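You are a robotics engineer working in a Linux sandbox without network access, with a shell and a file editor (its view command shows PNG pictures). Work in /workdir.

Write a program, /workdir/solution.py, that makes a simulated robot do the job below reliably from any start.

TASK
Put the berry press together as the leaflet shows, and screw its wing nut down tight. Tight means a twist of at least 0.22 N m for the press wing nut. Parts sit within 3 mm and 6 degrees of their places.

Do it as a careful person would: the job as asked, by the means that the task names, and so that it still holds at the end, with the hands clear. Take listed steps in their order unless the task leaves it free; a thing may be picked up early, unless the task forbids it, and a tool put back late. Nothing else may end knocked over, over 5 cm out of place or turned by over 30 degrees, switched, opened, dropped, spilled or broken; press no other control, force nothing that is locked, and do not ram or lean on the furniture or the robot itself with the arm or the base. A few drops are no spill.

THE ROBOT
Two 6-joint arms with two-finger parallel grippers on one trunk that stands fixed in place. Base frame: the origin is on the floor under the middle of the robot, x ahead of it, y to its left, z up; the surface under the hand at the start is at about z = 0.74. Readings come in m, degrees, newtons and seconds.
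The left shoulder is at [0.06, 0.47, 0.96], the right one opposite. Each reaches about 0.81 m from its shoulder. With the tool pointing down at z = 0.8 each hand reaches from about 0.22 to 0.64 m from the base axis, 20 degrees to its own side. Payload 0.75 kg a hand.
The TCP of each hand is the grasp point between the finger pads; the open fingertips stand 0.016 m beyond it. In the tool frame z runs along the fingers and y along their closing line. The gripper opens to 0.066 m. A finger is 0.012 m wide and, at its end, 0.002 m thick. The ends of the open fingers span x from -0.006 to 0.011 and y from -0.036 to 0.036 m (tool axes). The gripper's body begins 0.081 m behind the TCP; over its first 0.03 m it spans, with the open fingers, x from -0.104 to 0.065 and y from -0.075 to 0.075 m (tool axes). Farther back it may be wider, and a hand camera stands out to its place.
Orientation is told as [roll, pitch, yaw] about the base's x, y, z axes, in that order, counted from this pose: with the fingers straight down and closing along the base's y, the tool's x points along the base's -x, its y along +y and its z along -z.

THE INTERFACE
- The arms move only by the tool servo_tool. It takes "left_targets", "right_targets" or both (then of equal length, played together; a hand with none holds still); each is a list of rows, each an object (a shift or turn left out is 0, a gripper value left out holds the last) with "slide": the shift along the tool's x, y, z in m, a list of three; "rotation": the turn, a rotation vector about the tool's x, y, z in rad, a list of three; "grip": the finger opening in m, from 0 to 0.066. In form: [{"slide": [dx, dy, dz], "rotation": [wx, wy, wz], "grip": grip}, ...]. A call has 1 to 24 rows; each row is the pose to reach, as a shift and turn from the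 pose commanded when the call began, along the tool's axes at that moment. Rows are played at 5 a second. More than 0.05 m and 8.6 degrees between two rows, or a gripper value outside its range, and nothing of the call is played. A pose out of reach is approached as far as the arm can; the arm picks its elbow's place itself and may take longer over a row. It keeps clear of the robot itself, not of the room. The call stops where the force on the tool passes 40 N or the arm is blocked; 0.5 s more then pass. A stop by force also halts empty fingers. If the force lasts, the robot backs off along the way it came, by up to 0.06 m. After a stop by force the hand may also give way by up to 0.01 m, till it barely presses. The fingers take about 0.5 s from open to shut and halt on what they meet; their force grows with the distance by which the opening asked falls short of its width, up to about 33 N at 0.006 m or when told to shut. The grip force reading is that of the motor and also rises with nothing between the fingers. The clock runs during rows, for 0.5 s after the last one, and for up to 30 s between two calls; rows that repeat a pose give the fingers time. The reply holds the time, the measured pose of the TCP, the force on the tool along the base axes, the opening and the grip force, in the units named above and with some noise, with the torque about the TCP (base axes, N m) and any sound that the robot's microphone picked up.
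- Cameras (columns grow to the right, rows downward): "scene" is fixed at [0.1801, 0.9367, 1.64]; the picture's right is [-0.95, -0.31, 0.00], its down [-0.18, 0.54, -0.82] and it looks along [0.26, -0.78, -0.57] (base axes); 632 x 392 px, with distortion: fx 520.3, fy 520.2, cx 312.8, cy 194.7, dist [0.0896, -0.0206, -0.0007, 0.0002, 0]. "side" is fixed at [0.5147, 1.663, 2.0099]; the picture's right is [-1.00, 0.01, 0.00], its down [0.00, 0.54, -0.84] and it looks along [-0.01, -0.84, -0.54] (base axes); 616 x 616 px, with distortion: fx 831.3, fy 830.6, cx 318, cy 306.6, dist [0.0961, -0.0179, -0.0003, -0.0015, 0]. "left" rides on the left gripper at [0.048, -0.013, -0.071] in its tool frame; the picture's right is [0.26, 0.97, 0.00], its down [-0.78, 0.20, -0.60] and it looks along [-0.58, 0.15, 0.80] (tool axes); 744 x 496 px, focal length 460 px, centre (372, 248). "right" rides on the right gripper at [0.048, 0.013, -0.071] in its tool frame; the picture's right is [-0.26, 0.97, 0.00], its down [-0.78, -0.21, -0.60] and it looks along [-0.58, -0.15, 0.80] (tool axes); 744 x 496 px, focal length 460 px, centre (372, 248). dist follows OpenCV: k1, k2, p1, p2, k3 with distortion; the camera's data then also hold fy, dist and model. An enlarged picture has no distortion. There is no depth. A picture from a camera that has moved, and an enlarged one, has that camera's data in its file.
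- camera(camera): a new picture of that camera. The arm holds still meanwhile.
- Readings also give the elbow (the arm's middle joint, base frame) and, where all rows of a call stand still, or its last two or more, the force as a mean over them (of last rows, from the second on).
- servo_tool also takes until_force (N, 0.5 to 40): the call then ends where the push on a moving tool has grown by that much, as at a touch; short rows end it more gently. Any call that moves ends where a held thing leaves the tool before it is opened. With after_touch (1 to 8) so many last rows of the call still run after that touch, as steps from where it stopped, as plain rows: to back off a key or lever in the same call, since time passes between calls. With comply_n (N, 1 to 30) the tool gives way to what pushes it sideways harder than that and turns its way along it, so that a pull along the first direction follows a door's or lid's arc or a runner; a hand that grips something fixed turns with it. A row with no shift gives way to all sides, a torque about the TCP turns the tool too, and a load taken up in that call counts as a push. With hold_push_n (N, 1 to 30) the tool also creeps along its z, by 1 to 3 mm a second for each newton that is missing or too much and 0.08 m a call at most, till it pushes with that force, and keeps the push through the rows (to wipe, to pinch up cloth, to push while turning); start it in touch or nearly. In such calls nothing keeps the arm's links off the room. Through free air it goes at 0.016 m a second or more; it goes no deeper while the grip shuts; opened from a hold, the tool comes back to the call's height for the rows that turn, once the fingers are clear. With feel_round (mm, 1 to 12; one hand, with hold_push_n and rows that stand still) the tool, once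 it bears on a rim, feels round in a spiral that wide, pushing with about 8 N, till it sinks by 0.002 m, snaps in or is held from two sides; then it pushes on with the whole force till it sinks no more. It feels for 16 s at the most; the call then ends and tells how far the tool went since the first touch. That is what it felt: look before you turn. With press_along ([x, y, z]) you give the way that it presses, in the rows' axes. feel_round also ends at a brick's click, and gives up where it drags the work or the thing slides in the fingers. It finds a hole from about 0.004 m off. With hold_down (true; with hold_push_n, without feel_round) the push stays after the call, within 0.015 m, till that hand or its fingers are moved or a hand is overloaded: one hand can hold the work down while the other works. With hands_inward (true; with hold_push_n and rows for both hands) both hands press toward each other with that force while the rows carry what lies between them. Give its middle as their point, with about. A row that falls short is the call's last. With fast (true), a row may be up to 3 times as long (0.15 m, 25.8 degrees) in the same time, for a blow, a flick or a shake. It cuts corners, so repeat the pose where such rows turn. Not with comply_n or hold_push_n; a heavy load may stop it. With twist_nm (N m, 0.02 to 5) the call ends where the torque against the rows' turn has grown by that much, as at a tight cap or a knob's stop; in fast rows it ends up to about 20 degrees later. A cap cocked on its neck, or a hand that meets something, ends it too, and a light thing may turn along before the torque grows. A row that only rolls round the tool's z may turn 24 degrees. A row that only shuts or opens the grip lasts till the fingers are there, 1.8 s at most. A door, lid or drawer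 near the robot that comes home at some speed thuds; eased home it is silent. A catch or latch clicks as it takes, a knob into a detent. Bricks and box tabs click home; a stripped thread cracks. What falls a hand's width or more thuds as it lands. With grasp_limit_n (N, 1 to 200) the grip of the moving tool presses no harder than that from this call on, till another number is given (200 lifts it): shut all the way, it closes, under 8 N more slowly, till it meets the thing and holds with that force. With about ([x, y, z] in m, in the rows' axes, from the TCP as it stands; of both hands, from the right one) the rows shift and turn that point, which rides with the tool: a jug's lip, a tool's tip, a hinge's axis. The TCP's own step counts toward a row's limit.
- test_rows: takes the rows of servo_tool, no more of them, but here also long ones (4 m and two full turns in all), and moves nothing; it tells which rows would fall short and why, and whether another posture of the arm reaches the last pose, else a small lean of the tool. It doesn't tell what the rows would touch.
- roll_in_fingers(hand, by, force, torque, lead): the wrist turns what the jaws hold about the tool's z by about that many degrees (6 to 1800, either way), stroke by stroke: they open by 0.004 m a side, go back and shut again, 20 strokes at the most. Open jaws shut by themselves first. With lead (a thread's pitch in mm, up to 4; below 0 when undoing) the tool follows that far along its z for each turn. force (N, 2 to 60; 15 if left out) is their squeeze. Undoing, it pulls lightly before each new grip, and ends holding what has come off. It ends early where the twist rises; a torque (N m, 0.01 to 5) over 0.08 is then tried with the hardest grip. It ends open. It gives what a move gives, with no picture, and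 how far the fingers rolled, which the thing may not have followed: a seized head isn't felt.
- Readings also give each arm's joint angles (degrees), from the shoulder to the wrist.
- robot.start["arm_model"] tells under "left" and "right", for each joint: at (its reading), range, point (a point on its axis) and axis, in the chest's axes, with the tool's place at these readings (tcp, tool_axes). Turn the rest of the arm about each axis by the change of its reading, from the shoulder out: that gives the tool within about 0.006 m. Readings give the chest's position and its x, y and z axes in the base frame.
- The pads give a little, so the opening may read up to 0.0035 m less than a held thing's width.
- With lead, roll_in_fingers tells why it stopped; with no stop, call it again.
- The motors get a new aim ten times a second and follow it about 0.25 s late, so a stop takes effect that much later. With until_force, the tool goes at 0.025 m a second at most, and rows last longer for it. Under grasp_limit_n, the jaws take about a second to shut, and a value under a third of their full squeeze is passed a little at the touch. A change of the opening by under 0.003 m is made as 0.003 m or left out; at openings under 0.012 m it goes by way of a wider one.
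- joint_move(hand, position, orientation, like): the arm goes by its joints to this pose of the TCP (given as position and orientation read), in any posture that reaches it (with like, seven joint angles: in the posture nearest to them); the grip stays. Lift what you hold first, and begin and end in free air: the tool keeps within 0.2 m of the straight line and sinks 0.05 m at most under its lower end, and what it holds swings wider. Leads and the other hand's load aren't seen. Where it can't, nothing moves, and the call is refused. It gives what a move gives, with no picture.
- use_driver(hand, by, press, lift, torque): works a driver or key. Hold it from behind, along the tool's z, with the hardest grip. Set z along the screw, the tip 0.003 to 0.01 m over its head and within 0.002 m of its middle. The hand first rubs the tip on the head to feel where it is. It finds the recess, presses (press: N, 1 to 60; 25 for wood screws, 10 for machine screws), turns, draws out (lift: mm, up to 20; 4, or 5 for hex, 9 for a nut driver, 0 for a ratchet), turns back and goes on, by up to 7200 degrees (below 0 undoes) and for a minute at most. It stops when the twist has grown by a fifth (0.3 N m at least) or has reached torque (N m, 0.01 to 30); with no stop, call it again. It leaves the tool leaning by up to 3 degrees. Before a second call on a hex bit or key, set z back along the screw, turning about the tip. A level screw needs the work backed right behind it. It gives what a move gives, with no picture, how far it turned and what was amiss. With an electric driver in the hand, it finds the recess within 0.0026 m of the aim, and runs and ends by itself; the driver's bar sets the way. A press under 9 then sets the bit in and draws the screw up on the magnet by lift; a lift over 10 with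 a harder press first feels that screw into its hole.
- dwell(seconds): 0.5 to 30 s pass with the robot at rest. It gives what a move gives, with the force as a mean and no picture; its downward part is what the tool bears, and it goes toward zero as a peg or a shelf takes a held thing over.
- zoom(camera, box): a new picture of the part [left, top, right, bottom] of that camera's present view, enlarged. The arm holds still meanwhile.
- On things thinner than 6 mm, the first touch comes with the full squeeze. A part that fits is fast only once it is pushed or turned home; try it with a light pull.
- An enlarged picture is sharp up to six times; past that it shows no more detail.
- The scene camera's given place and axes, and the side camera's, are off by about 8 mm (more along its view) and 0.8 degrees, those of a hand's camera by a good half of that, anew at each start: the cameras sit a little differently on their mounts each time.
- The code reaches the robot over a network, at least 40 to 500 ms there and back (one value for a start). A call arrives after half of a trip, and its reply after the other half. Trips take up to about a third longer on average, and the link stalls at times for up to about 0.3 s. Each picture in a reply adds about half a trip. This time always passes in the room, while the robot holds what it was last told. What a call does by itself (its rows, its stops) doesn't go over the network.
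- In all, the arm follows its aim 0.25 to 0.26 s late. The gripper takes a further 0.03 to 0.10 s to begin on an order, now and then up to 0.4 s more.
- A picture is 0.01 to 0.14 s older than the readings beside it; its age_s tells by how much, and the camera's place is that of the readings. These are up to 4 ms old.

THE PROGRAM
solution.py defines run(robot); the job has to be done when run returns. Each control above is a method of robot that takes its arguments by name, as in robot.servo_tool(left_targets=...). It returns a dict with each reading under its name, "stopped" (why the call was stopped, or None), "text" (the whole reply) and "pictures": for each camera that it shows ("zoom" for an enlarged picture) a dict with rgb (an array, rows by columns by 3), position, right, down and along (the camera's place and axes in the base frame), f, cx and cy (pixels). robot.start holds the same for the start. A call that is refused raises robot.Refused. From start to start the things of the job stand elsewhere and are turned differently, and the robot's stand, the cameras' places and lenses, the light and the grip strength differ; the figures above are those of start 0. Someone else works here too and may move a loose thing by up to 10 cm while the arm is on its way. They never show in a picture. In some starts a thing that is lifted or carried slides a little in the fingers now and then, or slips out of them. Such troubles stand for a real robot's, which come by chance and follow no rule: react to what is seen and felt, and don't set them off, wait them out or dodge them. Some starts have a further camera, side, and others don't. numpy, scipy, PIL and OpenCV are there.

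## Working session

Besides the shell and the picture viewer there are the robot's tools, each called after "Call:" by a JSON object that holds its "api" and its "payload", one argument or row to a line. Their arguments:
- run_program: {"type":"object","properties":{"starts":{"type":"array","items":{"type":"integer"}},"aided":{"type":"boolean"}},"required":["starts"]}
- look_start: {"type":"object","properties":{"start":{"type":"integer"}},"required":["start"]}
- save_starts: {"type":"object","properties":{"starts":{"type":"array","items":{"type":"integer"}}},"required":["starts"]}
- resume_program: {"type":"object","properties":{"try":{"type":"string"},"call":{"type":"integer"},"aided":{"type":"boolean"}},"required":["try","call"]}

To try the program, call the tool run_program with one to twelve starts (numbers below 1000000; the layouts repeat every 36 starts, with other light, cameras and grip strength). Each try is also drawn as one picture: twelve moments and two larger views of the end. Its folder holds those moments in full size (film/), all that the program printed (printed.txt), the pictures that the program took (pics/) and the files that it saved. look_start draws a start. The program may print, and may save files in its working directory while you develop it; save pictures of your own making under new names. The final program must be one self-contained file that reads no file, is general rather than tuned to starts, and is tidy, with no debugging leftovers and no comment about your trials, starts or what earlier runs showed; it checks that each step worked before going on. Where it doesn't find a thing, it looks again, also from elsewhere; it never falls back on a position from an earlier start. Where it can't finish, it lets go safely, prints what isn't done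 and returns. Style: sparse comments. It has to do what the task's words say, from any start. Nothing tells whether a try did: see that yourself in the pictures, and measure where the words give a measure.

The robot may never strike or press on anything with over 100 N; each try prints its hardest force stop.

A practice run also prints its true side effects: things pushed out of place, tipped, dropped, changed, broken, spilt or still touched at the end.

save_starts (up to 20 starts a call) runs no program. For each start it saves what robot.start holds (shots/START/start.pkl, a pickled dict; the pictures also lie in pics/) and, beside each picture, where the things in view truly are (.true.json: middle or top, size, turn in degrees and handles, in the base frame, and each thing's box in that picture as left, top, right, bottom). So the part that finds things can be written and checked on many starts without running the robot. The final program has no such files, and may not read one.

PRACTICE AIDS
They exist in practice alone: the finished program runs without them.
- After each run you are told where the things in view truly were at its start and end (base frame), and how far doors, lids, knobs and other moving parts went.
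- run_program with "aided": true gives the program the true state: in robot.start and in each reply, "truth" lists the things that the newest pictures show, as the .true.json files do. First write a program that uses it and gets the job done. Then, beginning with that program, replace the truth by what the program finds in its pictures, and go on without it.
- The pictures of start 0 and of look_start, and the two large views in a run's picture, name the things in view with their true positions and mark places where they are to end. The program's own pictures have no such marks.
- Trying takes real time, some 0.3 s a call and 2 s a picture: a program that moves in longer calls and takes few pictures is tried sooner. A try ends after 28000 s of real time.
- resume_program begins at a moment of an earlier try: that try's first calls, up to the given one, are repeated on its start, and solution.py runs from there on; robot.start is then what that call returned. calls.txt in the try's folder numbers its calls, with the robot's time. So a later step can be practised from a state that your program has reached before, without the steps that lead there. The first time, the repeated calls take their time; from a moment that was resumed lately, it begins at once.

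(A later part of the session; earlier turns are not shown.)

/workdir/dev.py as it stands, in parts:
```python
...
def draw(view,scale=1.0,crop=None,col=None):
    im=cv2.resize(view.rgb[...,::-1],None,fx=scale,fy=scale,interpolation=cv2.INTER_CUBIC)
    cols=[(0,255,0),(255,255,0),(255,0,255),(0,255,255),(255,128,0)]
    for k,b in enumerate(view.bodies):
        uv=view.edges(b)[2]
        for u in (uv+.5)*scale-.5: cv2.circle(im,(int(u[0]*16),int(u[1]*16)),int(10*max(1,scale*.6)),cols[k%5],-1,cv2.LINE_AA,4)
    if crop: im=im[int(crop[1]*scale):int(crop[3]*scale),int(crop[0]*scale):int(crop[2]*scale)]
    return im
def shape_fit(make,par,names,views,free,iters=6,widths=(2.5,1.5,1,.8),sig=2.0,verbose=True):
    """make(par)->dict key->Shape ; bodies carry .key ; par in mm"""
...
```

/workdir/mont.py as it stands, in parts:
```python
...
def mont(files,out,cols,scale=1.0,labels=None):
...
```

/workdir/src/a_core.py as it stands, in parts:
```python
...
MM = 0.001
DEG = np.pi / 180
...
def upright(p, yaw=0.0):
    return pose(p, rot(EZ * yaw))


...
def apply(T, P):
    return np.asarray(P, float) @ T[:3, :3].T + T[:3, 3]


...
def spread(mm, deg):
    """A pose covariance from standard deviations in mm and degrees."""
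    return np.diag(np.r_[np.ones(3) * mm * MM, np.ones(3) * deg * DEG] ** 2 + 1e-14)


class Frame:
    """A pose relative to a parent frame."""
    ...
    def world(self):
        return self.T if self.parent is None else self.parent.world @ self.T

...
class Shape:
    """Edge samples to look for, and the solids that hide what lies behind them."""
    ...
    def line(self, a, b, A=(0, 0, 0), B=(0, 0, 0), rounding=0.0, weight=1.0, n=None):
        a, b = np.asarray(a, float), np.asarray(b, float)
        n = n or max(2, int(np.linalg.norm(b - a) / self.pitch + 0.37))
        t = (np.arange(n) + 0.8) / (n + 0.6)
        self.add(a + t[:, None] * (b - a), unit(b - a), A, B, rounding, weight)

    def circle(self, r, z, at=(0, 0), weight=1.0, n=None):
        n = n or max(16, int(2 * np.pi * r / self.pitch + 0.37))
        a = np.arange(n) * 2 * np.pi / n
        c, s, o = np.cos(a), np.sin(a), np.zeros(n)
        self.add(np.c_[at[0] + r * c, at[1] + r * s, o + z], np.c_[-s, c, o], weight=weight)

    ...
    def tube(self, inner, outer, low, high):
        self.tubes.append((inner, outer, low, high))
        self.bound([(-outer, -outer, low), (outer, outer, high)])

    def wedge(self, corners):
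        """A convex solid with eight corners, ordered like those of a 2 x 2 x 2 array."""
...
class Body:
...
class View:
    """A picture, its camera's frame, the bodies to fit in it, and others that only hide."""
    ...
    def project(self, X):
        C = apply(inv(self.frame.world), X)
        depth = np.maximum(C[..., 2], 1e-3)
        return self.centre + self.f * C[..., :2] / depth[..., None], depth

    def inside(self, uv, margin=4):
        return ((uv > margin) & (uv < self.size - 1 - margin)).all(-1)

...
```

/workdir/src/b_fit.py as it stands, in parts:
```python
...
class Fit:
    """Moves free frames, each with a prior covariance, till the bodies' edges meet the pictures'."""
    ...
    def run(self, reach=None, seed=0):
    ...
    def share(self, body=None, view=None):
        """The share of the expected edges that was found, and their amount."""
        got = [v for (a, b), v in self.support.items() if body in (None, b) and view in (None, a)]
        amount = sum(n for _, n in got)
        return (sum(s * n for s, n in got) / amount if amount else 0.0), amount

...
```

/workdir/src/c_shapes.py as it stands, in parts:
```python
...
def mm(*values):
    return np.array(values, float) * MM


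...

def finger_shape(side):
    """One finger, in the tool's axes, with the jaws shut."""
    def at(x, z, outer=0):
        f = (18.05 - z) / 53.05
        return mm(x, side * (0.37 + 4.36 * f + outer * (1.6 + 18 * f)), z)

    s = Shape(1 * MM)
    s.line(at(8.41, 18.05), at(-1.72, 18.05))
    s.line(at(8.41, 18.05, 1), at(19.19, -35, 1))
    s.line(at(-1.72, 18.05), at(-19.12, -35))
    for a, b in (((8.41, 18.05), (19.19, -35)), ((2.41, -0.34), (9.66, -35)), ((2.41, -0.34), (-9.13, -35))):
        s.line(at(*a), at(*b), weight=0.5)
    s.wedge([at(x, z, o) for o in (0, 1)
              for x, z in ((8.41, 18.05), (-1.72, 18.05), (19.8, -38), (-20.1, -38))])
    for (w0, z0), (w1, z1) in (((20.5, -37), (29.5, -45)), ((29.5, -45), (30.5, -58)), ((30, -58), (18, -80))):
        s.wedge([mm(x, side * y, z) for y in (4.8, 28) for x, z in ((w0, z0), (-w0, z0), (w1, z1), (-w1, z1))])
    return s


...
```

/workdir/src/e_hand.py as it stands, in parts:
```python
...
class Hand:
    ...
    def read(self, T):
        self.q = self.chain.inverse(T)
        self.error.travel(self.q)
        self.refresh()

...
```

```bash
cd /workdir; cat src/e_hand.py src/f_space.py
```

```text
# ---------------------------------------------------------------- a hand

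OPEN = 0.066
FINGERS = {side: finger_shape(side) for side in (1, -1)}
PALM = palm_shape()


class Trouble(Exception):
    """A step did not work."""


class Hand:
    def __init__(self, robot, name, listeners):
        self.robot, self.name, self.listeners = robot, name, listeners
        start = robot.start
        self.chain = Chain(start['arm_model'][name], np.array(start['chest position']))
        self.error, self.friction = ArmError(self.chain), Friction(self.chain)
        self.tool = Frame(np.eye(4))
        self.given_mount = inv(read_pose(start, name)) @ View(start['pictures'][name]).given
        self.camera = Frame(self.given_mount, self.tool)
        self.fingers = [Body(FINGERS[side], Frame(np.eye(4), self.tool)) for side in (1, -1)]
        self.lens = Shape()
        self.lens.block(self.given_mount @ pose(mm(0, 0, -9)), mm(19, 19, 19))
        self.links = [Body(link_shape(length), Frame(np.eye(4))) for length in (self.chain.upper, self.chain.fore)]
        self.bodies = self.fingers + self.links + [Body(PALM, self.tool), Body(self.lens, self.tool)]
        self.finger_skin = [np.r_[FINGERS[side].skin(0.012), FINGERS[side].edges[::3, :3]] for side in (1, -1)]
        self.palm_skin = np.r_[PALM.skin(0.016), self.lens.skin(0.01)]
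        self.link_skin = [body.shape.skin(0.05) for body in self.links]
        self.held, self.aim, self.stopped = None, None, None
        listeners.append(self)
        self.hear(start)

    def hear(self, reply):
        self.angles = reply[self.name + '_joint angles']
        self.width = reply[self.name + '_gripper_width']
        self.squeeze = reply[self.name + '_finger_force']
        self.force = np.array(reply[self.name + '_force'])
        self.torque = np.array(reply[self.name + '_ft_torque'])
        for finger, side in zip(self.fingers, (1, -1)):
            finger.frame.T = pose(EY * side * self.width / 2)
        self.read(read_pose(reply, self.name))

    def read(self, T):
        self.q = self.chain.inverse(T)
        self.error.travel(self.q)
        self.refresh()

    def refresh(self):
        self.tool.T = self.error.true(self.q)
        for link, T in zip(self.links, self.chain.links(self.q)):
            link.frame.T = T

    def call(self, control, **arguments):
        reply = getattr(self.robot, control)(**arguments)
        for hand in self.listeners:
            hand.hear(reply)
        return reply

    def picture(self):
        picture = self.robot.camera(camera=self.name)['pictures'][self.name]
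        view = View(picture, self.camera)
        self.read(view.given @ inv(self.given_mount))
        return view

    def jump(self, q):
        """Goes by the joints, in free air; this also tells for sure what the arm is aimed at."""
        T = self.chain.forward(q)
        like = np.array(self.angles, float)
        like[self.chain.use] = np.degrees((q - self.chain.zero) * self.chain.signs)
        angles = Rotation.from_matrix(T[:3, :3] @ DOWN).as_euler('xyz', degrees=True)
        reply = self.call('joint_move', hand=self.name, position=T[:3, 3].tolist(),
                          orientation=angles.tolist(), like=like.tolist())
        if reply['stopped']:
            raise Trouble('the %s arm was stopped: %s' % (self.name, reply['stopped']))
        self.aim = T

    def play(self, aims, grip=None, **options):
        """Plays aim poses as rows. Gives False if the robot stopped on the way."""
        rows, last = [], self.aim
        for T in aims:
            d = gap(last, T)
            n = int(max(np.linalg.norm(d[:3]) / 0.045, np.linalg.norm(d[3:]) / (8 * DEG))) + 1
            rows.extend(between(last, T, n))
            last = T
        for i in range(0, len(rows), 24):
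            moves = [gap(self.aim, T) for T in rows[i:i + 24]]
            targets = [dict(slide=d[:3].tolist(), rotation=d[3:].tolist()) for d in moves]
            if grip is not None:
                targets[0]['grip'] = float(np.clip(grip, 0, OPEN))
            self.stopped = self.call('servo_tool', **{self.name + '_targets': targets}, **options)['stopped']
            if self.stopped:
                self.aim = self.chain.forward(self.q - self.friction.lag(self.q, 0))
                return False
            self.aim = rows[i:i + 24][-1]
        return True

    def follow(self, path, free=True, relax=True, grip=None):
        """Follows joint readings, aiming ahead of each joint by its friction."""
        start, last, way, aims = self.q, self.q, np.zeros(6), []
        least = np.array([0.025, 0.025, 0.025, 0.08, 0.08, 0.1]) * DEG
        for q in path:
            moved = np.abs(q - last) > least / len(path)
            turned = np.where(moved, np.sign(q - last), way)
            if not aims:
                aims.append(last - self.friction.lag(last, 0.8 * turned))
            way, last = turned, q
            aims.append(q - self.friction.lag(q, way))
        final = aims[-1]
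        aims += [final] * 2
        if relax:
            aims.append(last - self.friction.lag(last, 0))
        done = self.play(self.chain.forward(np.array(aims)), grip)
        if done and free:
            sure = way * (way * (self.q - start) > 2 * least)
            self.friction.learn(self.q, sure, self.q - final, np.linalg.norm(self.q - start))
        return done

    def glide(self, T, pace=0.006, **options):
        """Moves the tool straight to T, by pace metres a row."""
        d = gap(self.tool.T, T)
        n = int(max(np.linalg.norm(d[:3]), 0.15 * np.linalg.norm(d[3:])) / pace) + 1
        path = self.error.solve(between(self.tool.T, T, n))
        if self.chain.room(path).min() < min(-3 * DEG, self.chain.room(self.q) - DEG):
            raise Trouble('out of the %s arm\'s reach' % self.name)
        return self.follow(path, **options)

    def miss(self, T, point=(0, 0, 0)):
        """How far a point of the tool is from where it would be at T, and the turn between."""
        shift = apply(T, point) - apply(self.tool.T, point)
        return np.linalg.norm(shift), np.linalg.norm(gap(self.tool.T, T)[3:])

    def settle(self, T, within=0.5 * MM, point=(0, 0, 0), tries=5, pace=0.006):
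        for _ in range(tries):
            shift, turn = self.miss(T, point)
            if shift < within and turn < within * 15:
                return
            if not self.glide(T, pace):
                raise Trouble('the %s arm was stopped: %s' % (self.name, self.stopped))

    def grip(self, width, rows=4):
        self.play([self.aim] * rows, width)
        return self.width


# ---------------------------------------------------------------- free space and paths

class Space:
    """Distances between one moving hand and everything else."""

    FAR = 0.04

    def __init__(self, hand, obstacles, table, width=None, load=None):
        self.hand, self.table = hand, table
        self.obstacles = [(body.shape, inv(body.frame.world)) for body in obstacles]
        width = hand.width if width is None else width
        fingers = [skin + EY * side * width / 2 for skin, side in zip(hand.finger_skin, (1, -1))]
        self.points = np.concatenate(fingers + [hand.palm_skin] + ([] if load is None else [load]))

    def measure(self, T, points):
        X = points @ np.swapaxes(T[:, :3, :3], 1, 2) + T[:, None, :3, 3]
        low, high = X.min(1), X.max(1)
        least = np.minimum(low[:, 2] - self.table, self.FAR)
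        middle, radius = (low + high) / 2, np.linalg.norm(high - low, axis=1) / 2
        for shape, back in self.obstacles:
            c = apply(back, middle)
            off = np.linalg.norm(c - np.clip(c, shape.low, shape.high), axis=1)
            rows = np.flatnonzero(off < radius + self.FAR)
            if len(rows):
                P = apply(back, X[rows])
                i, j = np.nonzero(((P > shape.low - self.FAR) & (P < shape.high + self.FAR)).all(2))
                if len(i):
                    np.minimum.at(least, rows[i], shape.distance(P[i, j]))
        return least

    def clearance(self, Q):
        Q = np.atleast_2d(Q)
        least = self.measure(self.hand.error.true(Q), self.points)
        for T, skin in zip(self.hand.chain.links(Q), self.hand.link_skin):
            least = np.minimum(least, self.measure(T, skin))
        return least

    def rate(self, poses):
        """The least joint room and clearance over tool poses that follow one another."""
        Q = self.hand.error.solve(poses)
        room = self.hand.chain.room(Q).min()
        if room < 0 or (len(Q) > 1 and np.abs(np.diff(Q, axis=0)).max() > 2):
            return min(room, -1e-3), -1.0
        return room, self.clearance(Q).min()

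    def length(self, a, b):
        d = np.abs(b - a)
        return np.linalg.norm(d * [0.6, 0.6, 0.45, 0.13, 0.25, 0.12], axis=-1)

    def passable(self, a, b, need):
        n = int(self.length(a, b) / 0.014) + 2
        Q = a + np.linspace(0, 1, n)[:, None] * (b - a)
        return all((self.clearance(part) > need(part)).all() for part in (Q[2::4], Q) if len(part))

    def route(self, goal, margin=0.018):
        """Joint waypoints to goal, by a lazily checked road map."""
        start, error, rng = self.hand.q, self.hand.error, np.random.default_rng(0)
        ends = np.array([start, goal])
        tight = self.clearance(ends) - 1.5 * MM

        def need(Q):
            return np.minimum(margin, np.min([c + 0.12 * self.length(e, Q) for c, e in zip(tight, ends)], 0))

        if self.passable(start, goal, need):
            return [goal]
        for count in (60, 250):
            poses = []
            for _ in range(count):
                share = rng.choice([0, 0, 1, 1, rng.random()])
                T = error.true(start + share * (goal - start))
                inward = unit((self.hand.chain.shoulder - T[:3, 3]) * [1, 1, 0])
                d = EZ * rng.uniform(0, 0.2) + inward * rng.uniform(0, 0.15) * rng.integers(2)
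                poses.append(shifted(T, d + rng.normal(0, 0.0003 * count, 3) * rng.integers(2)))
            nodes = error.solve(poses)
            nodes = nodes[self.hand.chain.room(nodes) > 2 * DEG]
            nodes = np.r_[ends, nodes[self.clearance(nodes) > need(nodes)]] if len(nodes) else ends
            cost = self.length(nodes[:, None], nodes[None]) + 0.04
            cost[0, 1] = cost[1, 0] = np.inf
            checked = set()
            for _ in range(4 * count):
                total, before = dijkstra(cost, indices=1, return_predecessors=True)
                if np.isinf(total[0]):
                    break
                way = [0]
                while way[-1] != 1:
                    way.append(before[way[-1]])
                for i, j in zip(way, way[1:]):
                    if (i, j) not in checked and not self.passable(nodes[i], nodes[j], need):
                        cost[i, j] = cost[j, i] = np.inf
                        break
                    checked.add((i, j))
                else:
                    return list(nodes[way[1:]])
        raise Trouble('no free way for the %s arm' % self.hand.name)

    def travel(self, T, pace=0.03):
        hand = self.hand
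        for q in self.route(hand.error.solve(T)):
            n = int(1.3 * self.length(hand.q, q) / pace) + 2
            t = np.linspace(0, 1, n + 1)[1:, None]
            eased = 0.4 * t + 0.6 * t * t * (3 - 2 * t)
            if not hand.follow(hand.q + eased * (q - hand.q)):
                raise Trouble('the %s arm was stopped: %s' % (hand.name, hand.stopped))
```

View /workdir/start0/pics/000_scene.png

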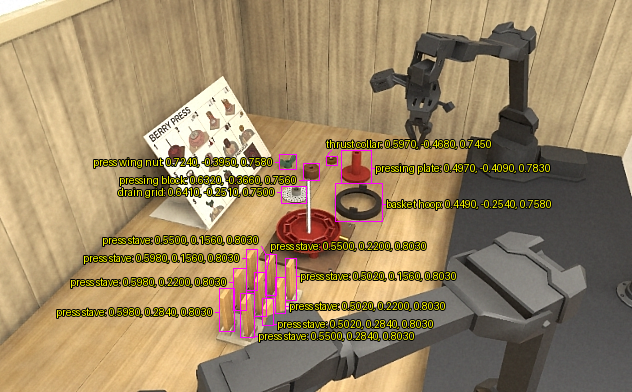

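```bash
cd /workdir; ls runs runs/006_start25 pics tmp; cat shots/0/pics/000_scene.true.json | head -80; cat mont.py
```

```text
pics:

runs:
003_start1
004_start0
005_start0
006_start0
006_start17
006_start25
007_start0
007_start17
008_start17
008_start5

runs/006_start25:
calls.txt
film
film.png
log.pkl
pics
printed.txt
solution.py

tmp:
allpar.pkl
an1.pkl
an1.py
an2.py
basepar.pkl
exp1.py
f2.py
fitall.py
fitbase.py
fitfinger.py
fpar.pkl
m1.png
tri.py
{"time_s": 0.0, "things": [{"name": "press stave", "centre": [0.502, 0.284, 0.803], "size": [0.03, 0.01, 0.11], "yaw": -90.0, "tilt": 0, "foot_top_z": [0.748, 0.858], "box": [262, 298, 273, 325]}, {"name": "press stave", "centre": [0.502, 0.22, 0.803], "size": [0.03, 0.01, 0.11], "yaw": -90.0, "tilt": 0, "foot_top_z": [0.748, 0.858], "box": [275, 277, 285, 313]}, {"name": "press stave", "centre": [0.502, 0.156, 0.803], "size": [0.03, 0.01, 0.11], "yaw": -90.0, "tilt": 0, "foot_top_z": [0.748, 0.858], "box": [285, 258, 296, 300]}, {"name": "press stave", "centre": [0.55, 0.284, 0.803], "size": [0.03, 0.01, 0.11], "yaw": -90.0, "tilt": 0, "foot_top_z": [0.748, 0.858], "box": [240, 293, 254, 337]}, {"name": "press stave", "centre": [0.55, 0.22, 0.803], "size": [0.03, 0.01, 0.11], "yaw": -90.0, "tilt": 0, "foot_top_z": [0.748, 0.858], "box": [254, 272, 266, 316]}, {"name": "press stave", "centre": [0.55, 0.156, 0.803], "size": [0.03, 0.01, 0.11], "yaw": -90.0, "tilt": 0, "foot_top_z": [0.748, 0.858], "box": [265, 254, 276, 295]}, {"name": "press stave", "centre": [0.598, 0.284, 0.803], "size": [0.03, 0.01, 0.11], "yaw": -90.0, "tilt": 0, "foot_top_z": [0.748, 0.858], "box": [219, 288, 234, 331]}, {"name": "press stave", "centre": [0.598, 0.22, 0.803], "size": [0.03, 0.01, 0.11], "yaw": -90.0, "tilt": 0, "foot_top_z": [0.748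, 0.858], "box": [233, 268, 246, 310]}, {"name": "press stave", "centre": [0.598, 0.156, 0.803], "size": [0.03, 0.01, 0.11], "yaw": -90.0, "tilt": 0, "foot_top_z": [0.748, 0.858], "box": [246, 249, 257, 290]}, {"name": "drain grid", "centre": [0.641, -0.251, 0.75], "size": [0.088, 0.088, 0.02], "yaw": -78.0, "tilt": 0, "foot_top_z": [0.74, 0.76], "box": [281, 186, 306, 203]}, {"name": "basket hoop", "centre": [0.449, -0.254, 0.758], "size": [0.137, 0.137, 0.037], "yaw": -88.0, "tilt": 0, "foot_top_z": [0.74, 0.777], "box": [335, 183, 382, 221]}, {"name": "pressing plate", "centre": [0.497, -0.409, 0.783], "size": [0.094, 0.094, 0.085], "yaw": -74.0, "tilt": 0, "foot_top_z": [0.74, 0.825], "box": [341, 150, 371, 183]}, {"name": "pressing block", "centre": [0.632, -0.366, 0.756], "size": [0.05, 0.05, 0.032], "yaw": -81.0, "tilt": 0, "foot_top_z": [0.74, 0.772], "box": [303, 163, 319, 180]}, {"name": "thrust collar", "centre": [0.597, -0.468, 0.745], "size": [0.038, 0.038, 0.011], "yaw": -83.0, "tilt": 0, "foot_top_z": [0.74, 0.751], "box": [326, 156, 337, 165]}, {"name": "press wing nut", "centre": [0.724, -0.395, 0.758], "size": [0.067, 0.027, 0.035], "yaw": -124.0, "tilt": 0, "foot_top_z": [0.74, 0.775], "box": [279, 154, 296, 169]}]}import sys,cv2,numpy as np
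def mont(files,out,cols,scale=1.0,labels=None):
    ims=[cv2.imread(f) if isinstance(f,str) else f for f in files]
    ims=[cv2.resize(i,None,fx=scale,fy=scale,interpolation=cv2.INTER_AREA if scale<1 else cv2.INTER_CUBIC) for i in ims]
    h=max(i.shape[0] for i in ims);w=max(i.shape[1] for i in ims)
    rows=(len(ims)+cols-1)//cols
    M=np.zeros((rows*h,cols*w,3),np.uint8)
    for k,i in enumerate(ims):
        r,c=divmod(k,cols);M[r*h:r*h+i.shape[0],c*w:c*w+i.shape[1]]=i
        lab=labels[k] if labels else (files[k][-28:] if isinstance(files[k],str) else str(k))
        cv2.putText(M,lab,(c*w+3,r*h+14),0,0.45,(0,255,255),1)
    cv2.imwrite(out,M)
if __name__=='__main__':
    mont(sys.argv[4:],sys.argv[1],int(sys.argv[2]),float(sys.argv[3]))
```

```bash
cd /workdir; cat > tmp/t.py <<'E'
exec(open('dev.py').read())
ims=[]
for s in (0,17,25):
    log,truth=pickle.load(open(f'runs/006_start{s}/log.pkl','rb'))
    nut=[t for t in truth if t['name']=='press wing nut'][0]
    print(s,nut)
    for i,(tag,cam,pic,rd) in enumerate(log):
        v=View(pic)
        uv,d=v.project(np.array(nut['centre']))
        if v.inside(uv,0) and d>0.02:
            px=v.f/d/1000
            print(i,tag,cam,uv,round(px,2))
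            if px>1.4:
                r=int(60*px)
                im=cv2.getRectSubPix(v.rgb[...,::-1].copy(),(2*r,2*r),tuple(map(float,uv)))
                ims.append(cv2.resize(im,(400,400),interpolation=cv2.INTER_CUBIC))
mont(ims,'tmp/m1.png',4)
E
python3 tmp/t.py
```

```text
0 {'name': 'press wing nut', 'centre': [0.724, -0.395, 0.758], 'size': [0.067, 0.027, 0.035], 'yaw': -124.0, 'tilt': 0, 'foot_top_z': [0.74, 0.775]}
3 parts scene [224.1002 128.4466] 2.03
7 parts side [182.152  263.4245] 2.02
8 base right [141.8017 440.544 ] 0.97
9 drain grid right [157.194  468.4562] 2.15
11 pressing plate right [490.7722 450.1541] 1.41
12 pressing block right [395.8196 433.0189] 2.23
17 {'name': 'press wing nut', 'centre': [0.71, -0.35, 0.758], 'size': [0.067, 0.027, 0.035], 'yaw': -91.0, 'tilt': 0, 'foot_top_z': [0.74, 0.775]}
0 base scene [20.6057 16.0271] 1.4
3 parts scene [206.6353 216.2378] 2.12
6 parts side [ 43.9935 160.3474] 1.61
7 parts side [225.9763 272.1288] 2.03
8 base right [177.0851 429.9678] 1.01
10 pressing plate right [612.1623 404.8199] 1.56
11 pressing block right [494.3136 401.0751] 2.38
12 thrust collar right [731.6327 364.0234] 2.77
25 {'name': 'press wing nut', 'centre': [0.601, -0.442, 0.758], 'size': [0.067, 0.027, 0.035], 'yaw': -118.0, 'tilt': 0, 'foot_top_z': [0.74, 0.775]}
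2 parts scene [573.426  305.1881] 1.82
6 parts side [204.3384 144.7249] 1.63
7 parts side [482.2307 214.0287] 2.01
10 basket hoop right [149.3196 436.879 ] 1.66
11 pressing plate right [450.1221 399.7748] 1.53
13 thrust collar right [459.1817 429.2511] 2.59
14 press wing nut right [406.7573 257.8387] 2.98
```

View /workdir/tmp/m1.png

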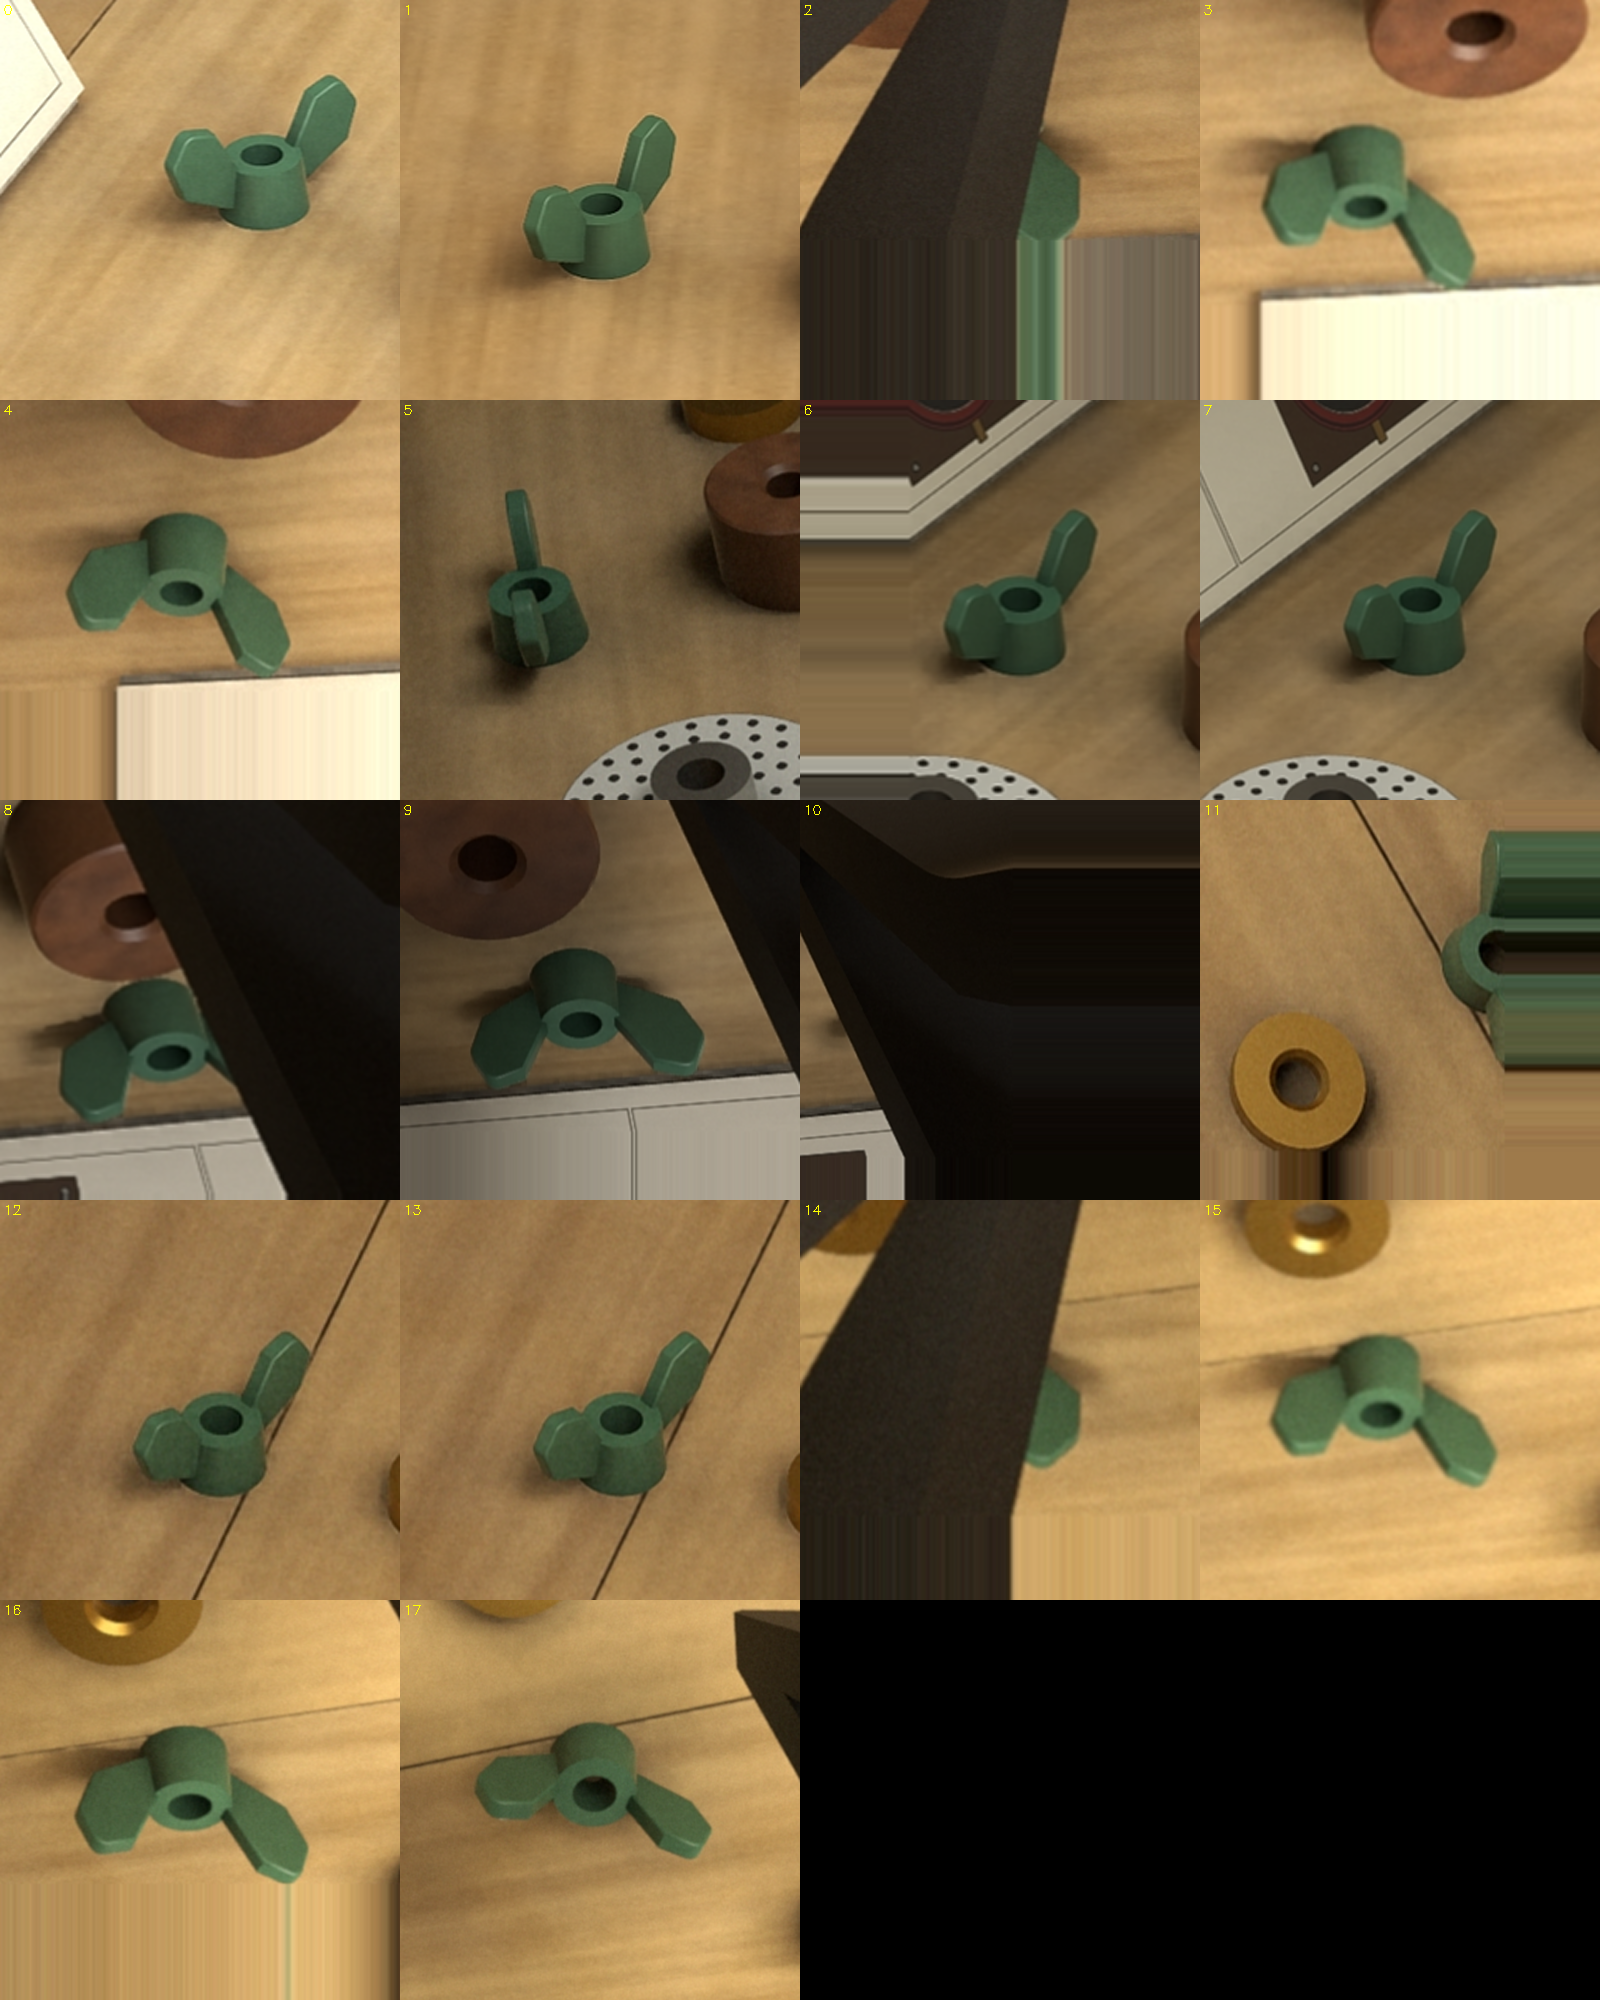

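```bash
cd /workdir; cat > tmp/fitnut.py <<'E'
exec(open('dev.py').read())
par=dict(r0=13.3,r1=10.8,h=18,bore=6,t=2.6,x0=12,z0=6,x1=27,z1=13,x2=33.5,z2=24,x3=31,z3=33,x4=22,z4=35,x5=10.5,z5=18)
def make(p):
    s=Shape(1*MM)
    s.circle(p['r0']*MM,0,n=70); s.circle(p['r1']*MM,p['h']*MM,n=60); s.circle(p['bore']*MM,p['h']*MM,n=36)
    n=14; t=(np.arange(n)+.8)/(n+.6)
    for side in (1,-1): s.line(mm(0,0,0),mm(0,0,p['h']),rounding=side*(p['r0']+t*(p['r1']-p['r0']))*MM,n=n)
    for k in range(4):
        s.tube(p['bore']*MM,(p['r0']+(k+1)/4*(p['r1']-p['r0']))*MM,k/4*p['h']*MM,(k+1)/4*p['h']*MM)
    W=[(p[f'x{i}'],p[f'z{i}']) for i in range(6)]
    for sx in (1,-1):
        for sy in (1,-1):
            for i,nn in zip(range(5),(14,12,9,9,18)):
                s.line(mm(sx*W[i][0],sy*p['t'],W[i][1]),mm(sx*W[i+1][0],sy*p['t'],W[i+1][1]),n=nn)
        for quad in ((0,1,5,4),(1,2,4,3)):
            s.wedge([mm(sx*W[i][0],y*(p['t']-.2),W[i][1]) for y in (-1,1) for i in quad])
    return {'n':s}
views=[];free={};S=make(par)['n']
for s,idx in ((0,(3,7,9,12)),(17,(3,7,11)),(25,(2,7,13,14))):
    log,truth=pickle.load(open(f'runs/006_start{s}/log.pkl','rb'))
    nut=[t for t in truth if t['name']=='press wing nut'][0]
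    for i in idx:
        tag,cam,pic,rd=log[i]
        f=Frame(upright(np.array(nut['centre'][:2]+[0.74]),nut['yaw']*DEG))
        b=Body(S,f);b.key='n'
        v=View(pic,None,[b])
        # green blob to seed
        rgb=v.rgb.astype(int); m=(rgb[...,1]>rgb[...,0]+8)&(rgb[...,1]>rgb[...,2]+5)
        ys,xs=np.nonzero(cv2.erode(m.astype('uint8'),np.ones((3,3)))); uv,d=v.project(apply(f.T,mm(0,0,18)))
        keep=np.hypot(xs-uv[0],ys-uv[1])<90*v.f/d/1000
        c=np.array([xs[keep].mean(),ys[keep].mean()])
        f.T[:3,3]+=v.frame.world[:3,:2]@((c-uv)*d/v.f)
        fit=Fit([v],{f:spread(4,3)}).run(20)
        print(s,i,fit.share())
        views.append(v);free[f]=spread(3,1.5)
for k in range(3): shape_fit(make,par,list(par),views,free,widths=(4,2.5,1.5,1,.8) if k==0 else (2.5,1.5,1,.8))
ims=[]
for v in views:
    uv,d=v.project(apply(v.bodies[0].frame.T,mm(0,0,18))); r=int(45*v.f/d/1000)
    im=draw(v,3); 
    im=cv2.getRectSubPix(im,(6*r,6*r),tuple(map(float,uv*3)))
    ims.append(cv2.resize(im,(400,400),interpolation=cv2.INTER_AREA))
mont(ims,'tmp/m1.png',4)
E
python3 tmp/fitnut.py
```

```text
0 3 (np.float64(0.6309368606897218), np.float64(138.65764569816628))
0 7 (np.float64(0.6307739266897895), np.float64(127.98355744984389))
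0 9 (np.float64(0.2016315163314743), np.float64(100.91585843254133))
0 12 (np.float64(0.5137660532120621), np.float64(177.22603970742048))
17 3 (np.float64(0.6356350721305937), np.float64(129.77032959015196))
17 7 (np.float64(0.6846222519375772), np.float64(126.64249676776559))
17 11 (np.float64(0.5228877768536132), np.float64(187.0684689711349))
25 2 (np.float64(0.725360113985908), np.float64(68.99954711217306))
25 7 (np.float64(0.5650279962613934), np.float64(137.72792502136326))
25 13 (np.float64(0.49620679365648396), np.float64(203.2649390725103))
25 14 (np.float64(0.44125091435155595), np.float64(225.76436658512102))
r0=13.68(0.07) r1=11.89(0.05) h=18.00(0.10) bore=6.19(0.05) t=2.63(0.03) x0=12.55(1.75) z0=5.01(0.97) x1=29.47(0.16) z1=14.31(0.21) x2=33.40(0.12) z2=25.80(0.20) x3=28.15(0.14) z3=34.94(0.15) x4=17.88(0.11) z4=32.67(0.16) x5=10.34(0.92) z5=18.08(1.78) rms 0.42 inl 0.79
r0=13.75(0.07) r1=11.94(0.05) h=17.95(0.10) bore=6.22(0.05) t=2.66(0.03) x0=12.58(1.76) z0=4.95(0.97) x1=29.64(0.16) z1=14.30(0.21) x2=33.54(0.12) z2=25.77(0.20) x3=28.24(0.14) z3=34.92(0.15) x4=17.93(0.12) z4=32.56(0.16) x5=10.42(0.92) z5=18.04(1.78) rms 0.41 inl 0.78
r0=13.76(0.07) r1=11.96(0.05) h=17.95(0.10) bore=6.22(0.05) t=2.66(0.03) x0=12.58(1.76) z0=4.94(0.97) x1=29.67(0.16) z1=14.31(0.21) x2=33.58(0.12) z2=25.76(0.20) x3=28.27(0.14) z3=34.92(0.15) x4=17.96(0.12) z4=32.55(0.16) x5=10.43(0.93) z5=18.04(1.78) rms 0.41 inl 0.79
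```

View /workdir/tmp/m1.png

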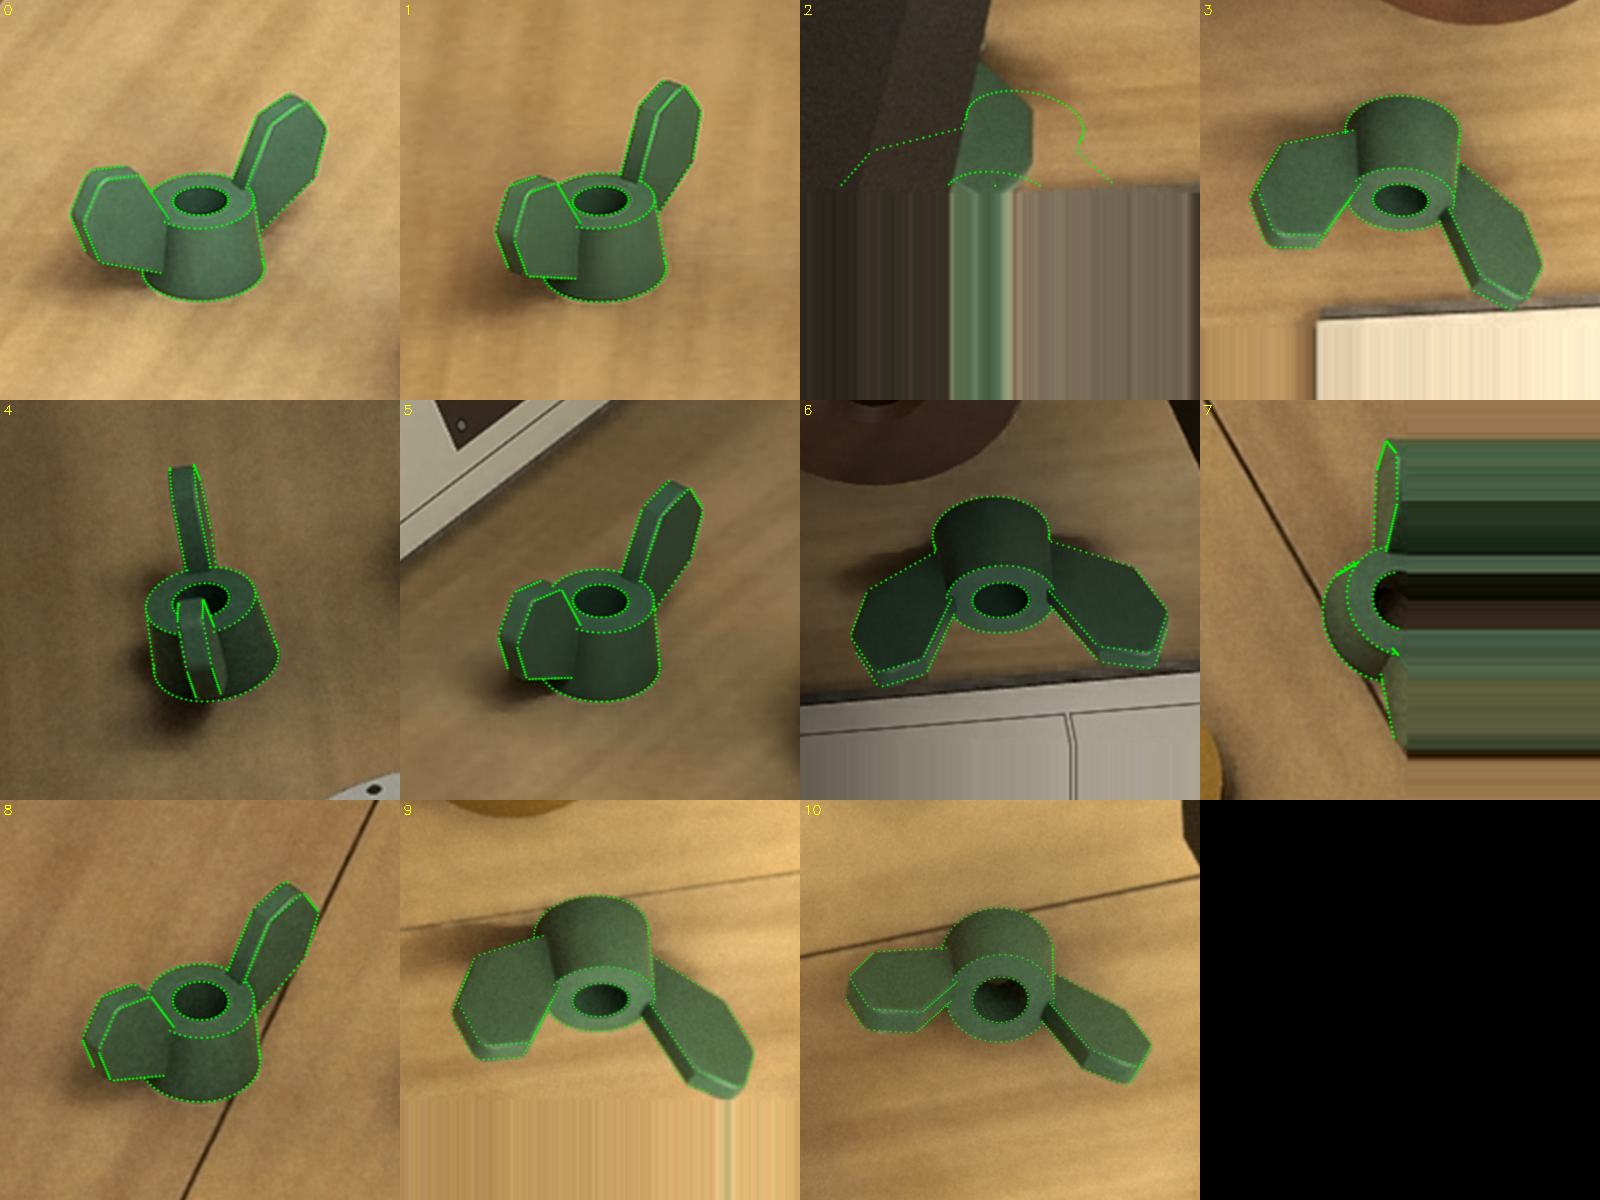

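```bash
cd /workdir; python3 - <<'E'
s=open('src/c_shapes.py').read()
s=s.replace('''def finger_shape(side):''','''def nut_shape():
    s = Shape(1 * MM)
    for r, z in ((13.7, 0), (11.95, 18), (6.2, 18)):
        s.circle(r * MM, z * MM)
    for side in (1, -1):
        s.line(mm(0, 0, 0), mm(0, 0, 18), rounding=side * np.linspace(13.6, 12.05, 16) * MM, n=16)
    for k in range(3):
        s.tube(*mm(6.2, 13.1 - 0.58 * k, 6 * k, 6 * k + 6))
    wing = ((12.6, 4.95), (29.6, 14.3), (33.5, 25.8), (28.2, 34.9), (17.95, 32.55), (10.4, 18))
    for side in (1, -1):
        for y in (-2.65, 2.65):
            for (x0, z0), (x1, z1) in zip(wing, wing[1:]):
                s.line(mm(side * x0, y, z0), mm(side * x1, y, z1), weight=0.7)
        for corners in ((0, 1, 5, 4), (1, 2, 4, 3)):
            s.wedge([mm(side * wing[i][0], y, wing[i][1]) for y in (-2.45, 2.45) for i in corners])
    return s


def finger_shape(side):''')
open('src/c_shapes.py','w').write(s)
E
cat > tmp/t.py <<'E'
exec(open('dev.py').read())
log,truth=pickle.load(open(f'runs/006_start0/log.pkl','rb'))
for tag,cam,pic,rd in log[:9]:
    print(tag,cam,pic['rgb'].shape,{k:v for k,v in pic.items() if k!='rgb'})
st=pickle.load(open('shots/0/start.pkl','rb'))
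print({k:v for k,v in st['pictures']['scene'].items() if k!='rgb'})
print(st.keys())
print(pickle.load(open('tmp/allpar.pkl','rb')))
ims=[]
for s in range(36):
    st=pickle.load(open(f'shots/{s}/start.pkl','rb'))
    ims.append(st['pictures']['scene']['rgb'][...,::-1].copy())
mont(ims,'tmp/m1.png',6,0.5)
E
python3 tmp/t.py; grep -n zoom runs/006_start0/solution.py
```

```text
base scene (389, 632, 3) {'position': array([0.1801, 0.9367, 1.64  ]), 'right': array([-0.9499, -0.3127,  0.    ]), 'down': array([-0.1783,  0.5416, -0.8215]), 'along': array([ 0.2569, -0.7803, -0.5702]), 'f': 2290.3, 'cx': 395.7, 'cy': 86.2, 'age_s': 0.085}
rack scene (389, 632, 3) {'position': array([0.1801, 0.9367, 1.64  ]), 'right': array([-0.9499, -0.3127,  0.    ]), 'down': array([-0.1783,  0.5416, -0.8215]), 'along': array([ 0.2569, -0.7803, -0.5702]), 'f': 2386.1, 'cx': 583.4, 'cy': -301.4, 'age_s': 0.078}
parts scene (389, 632, 3) {'position': array([0.1801, 0.9367, 1.64  ]), 'right': array([-0.9499, -0.3127,  0.    ]), 'down': array([-0.1783,  0.5416, -0.8215]), 'along': array([ 0.2569, -0.7803, -0.5702]), 'f': 2743.4, 'cx': 155.4, 'cy': 229.7, 'age_s': 0.128}
parts scene (389, 632, 3) {'position': array([0.1801, 0.9367, 1.64  ]), 'right': array([-0.9499, -0.3127,  0.    ]), 'down': array([-0.1783,  0.5416, -0.8215]), 'along': array([ 0.2569, -0.7803, -0.5702]), 'f': 3410.6, 'cx': 427.8, 'cy': 318.9, 'age_s': 0.101}
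base side (616, 616, 3) {'position': array([0.5147, 1.663 , 2.0099]), 'right': array([-1.    ,  0.0084,  0.    ]), 'down': array([ 0.0045,  0.5394, -0.842 ]), 'along': array([-0.007 , -0.842 , -0.5395]), 'f': 4889.7, 'cx': 425.0, 'cy': 149.8, 'age_s': 0.111}
rack side (616, 616, 3) {'position': array([0.5147, 1.663 , 2.0099]), 'right': array([-1.    ,  0.0084,  0.    ]), 'down': array([ 0.0045,  0.5394, -0.842 ]), 'along': array([-0.007 , -0.842 , -0.5395]), 'f': 5238.1, 'cx': 440.9, 'cy': -366.7, 'age_s': 0.125}
parts side (616, 616, 3) {'position': array([0.5147, 1.663 , 2.0099]), 'right': array([-1.    ,  0.0084,  0.    ]), 'down': array([ 0.0045,  0.5394, -0.842 ]), 'along': array([-0.007 , -0.842 , -0.5395]), 'f': 4023.8, 'cx': 311.3, 'cy': 346.6, 'age_s': 0.108}
parts side (616, 616, 3) {'position': array([0.5147, 1.663 , 2.0099]), 'right': array([-1.    ,  0.0084,  0.    ]), 'down': array([ 0.0045,  0.5394, -0.842 ]), 'along': array([-0.007 , -0.842 , -0.5395]), 'f': 4855.5, 'cx': 639.6, 'cy': 375.1, 'age_s': 0.081}
base right (496, 744, 3) {'position': array([ 0.3189, -0.0506,  0.9527]), 'right': array([0.2493, 0.9682, 0.0225]), 'down': array([ 0.6732, -0.19  ,  0.7146]), 'along': array([ 0.6961, -0.163 , -0.6992]), 'f': 460.0, 'cx': 372.0, 'cy': 248.0, 'age_s': 0.031}
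{'position': array([0.1801, 0.9367, 1.64  ]), 'right': array([-0.9499, -0.3127,  0.    ]), 'down': array([-0.1783,  0.5416, -0.8215]), 'along': array([ 0.2569, -0.7803, -0.5702]), 'f': 520.3, 'cx': 312.8, 'cy': 194.7, 'fy': 520.2, 'dist': array([ 0.0896, -0.0206, -0.0007,  0.0002,  0.    ]), 'model': 'radial', 'age_s': 0.11}
dict_keys(['stopped', 'text', 'time_s', 'left_position', 'left_orientation', 'left_force', 'left_ft_torque', 'left_gripper_width', 'left_finger_force', 'left_joint angles', 'left_elbow', 'right_position', 'right_orientation', 'right_force', 'right_ft_torque', 'right_gripper_width', 'right_finger_force', 'right_joint angles', 'right_elbow', 'chest position', 'chest axes', 'pictures', 'arm_model'])
{'bw': np.float64(99.90590519491019), 'bl': np.float64(105.07525640478629), 'sd': np.float64(91.94475082049168), 'bz': np.float64(10.845344153543822), 'sc': np.float64(87.10682572734831), 'scr': np.float64(4.062669882949662), 'scz': np.float64(13.63065926986652), 'ro': np.float64(84.69738405201888), 'ri': np.float64(80.64381432477758), 'rz': np.float64(53.14321293537583), 'rb': np.float64(41.21093836383341), 'fl': np.float64(39.941397816339844), 'si': np.float64(45.93381966883057), 'so': np.float64(66.07682725003436), 'sw': np.float64(18.34272297769152), 'sz': np.float64(54.16685783174694), 'hi': np.float64(50.48609915257264), 'ho': np.float64(61.44418849946687), 'hw': np.float64(15.495534238229093), 'hz': np.float64(52.58134544376705), 'rod': np.float64(5.840762196941195), 'top': np.float64(204.89822209601797), 'spz': np.float64(43.427748612094035), 'spr': np.float64(1.8991487239103175), 'spx': 106, 'gr': np.float64(43.534930259402095), 'gt': np.float64(3.9159412349205533), 'gh': np.float64(13.93502404725645), 'gz': np.float64(19.835623893508064), 'gi': np.float64(6.597452702690597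), 'Ho': np.float64(68.31193787705554), 'Hi': np.float64(51.82125895813281), 'Hz': np.float64(18.754164451585982), 'Hs': np.float64(65.21638558548258), 'Hu': np.float64(15.738579229179578), 'lr': np.float64(59.78197364117208), 'lw': np.float64(23.871136813784716), 'lt': np.float64(5.787205241490994), 'lz': np.float64(36.09541069827746), 'pr': np.float64(46.763897615879216), 'pt': np.float64(11.35521566099324), 'ph': np.float64(14.808321698559947), 'pz': np.float64(84.50777210806575), 'pi': np.float64(6.588174103837983), 'br': np.float64(24.863467511647773), 'bh': np.float64(30.212787573970424), 'bi': np.float64(6.331646616742917), 'bc': np.float64(6.699254625759142), 'cr': np.float64(18.85644818043129), 'ch': np.float64(10.758736308685284), 'ci': np.float64(6.587816725353851), 'cc': np.float64(8.664377180821026), 'sl': 110, 'sx': np.float64(30.260684980084662), 'st': np.float64(9.590361187655022), 'rw': np.float64(132.11614988138123), 'rl': np.float64(190.3801534910342), 'rt': np.float64(7.680875032239423), 'kw': np.float64(36.71332093514723), 'kt': np.float64(21.761460764793085), 'kz': np.float64(20.09072326183905)}
9:    def zoom(cam,X,size,tag):
12:        try: r=robot.zoom(camera=cam,box=[float(u-a),float(v-b),float(u+a),float(v+b)])
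14:        log.append((tag,cam,r['pictures']['zoom'],None))
19:        zoom(cam,[0.55,-0.04,0.84],0.36 if cam=='scene' else 0.26,'base')
20:        zoom(cam,[0.55,0.22,0.80],0.3 if cam=='scene' else 0.22,'rack')
21:        zoom(cam,[0.5,-0.33,0.76],0.36,'parts')
22:        zoom(cam,[0.66,-0.35,0.76],0.3,'parts')
```

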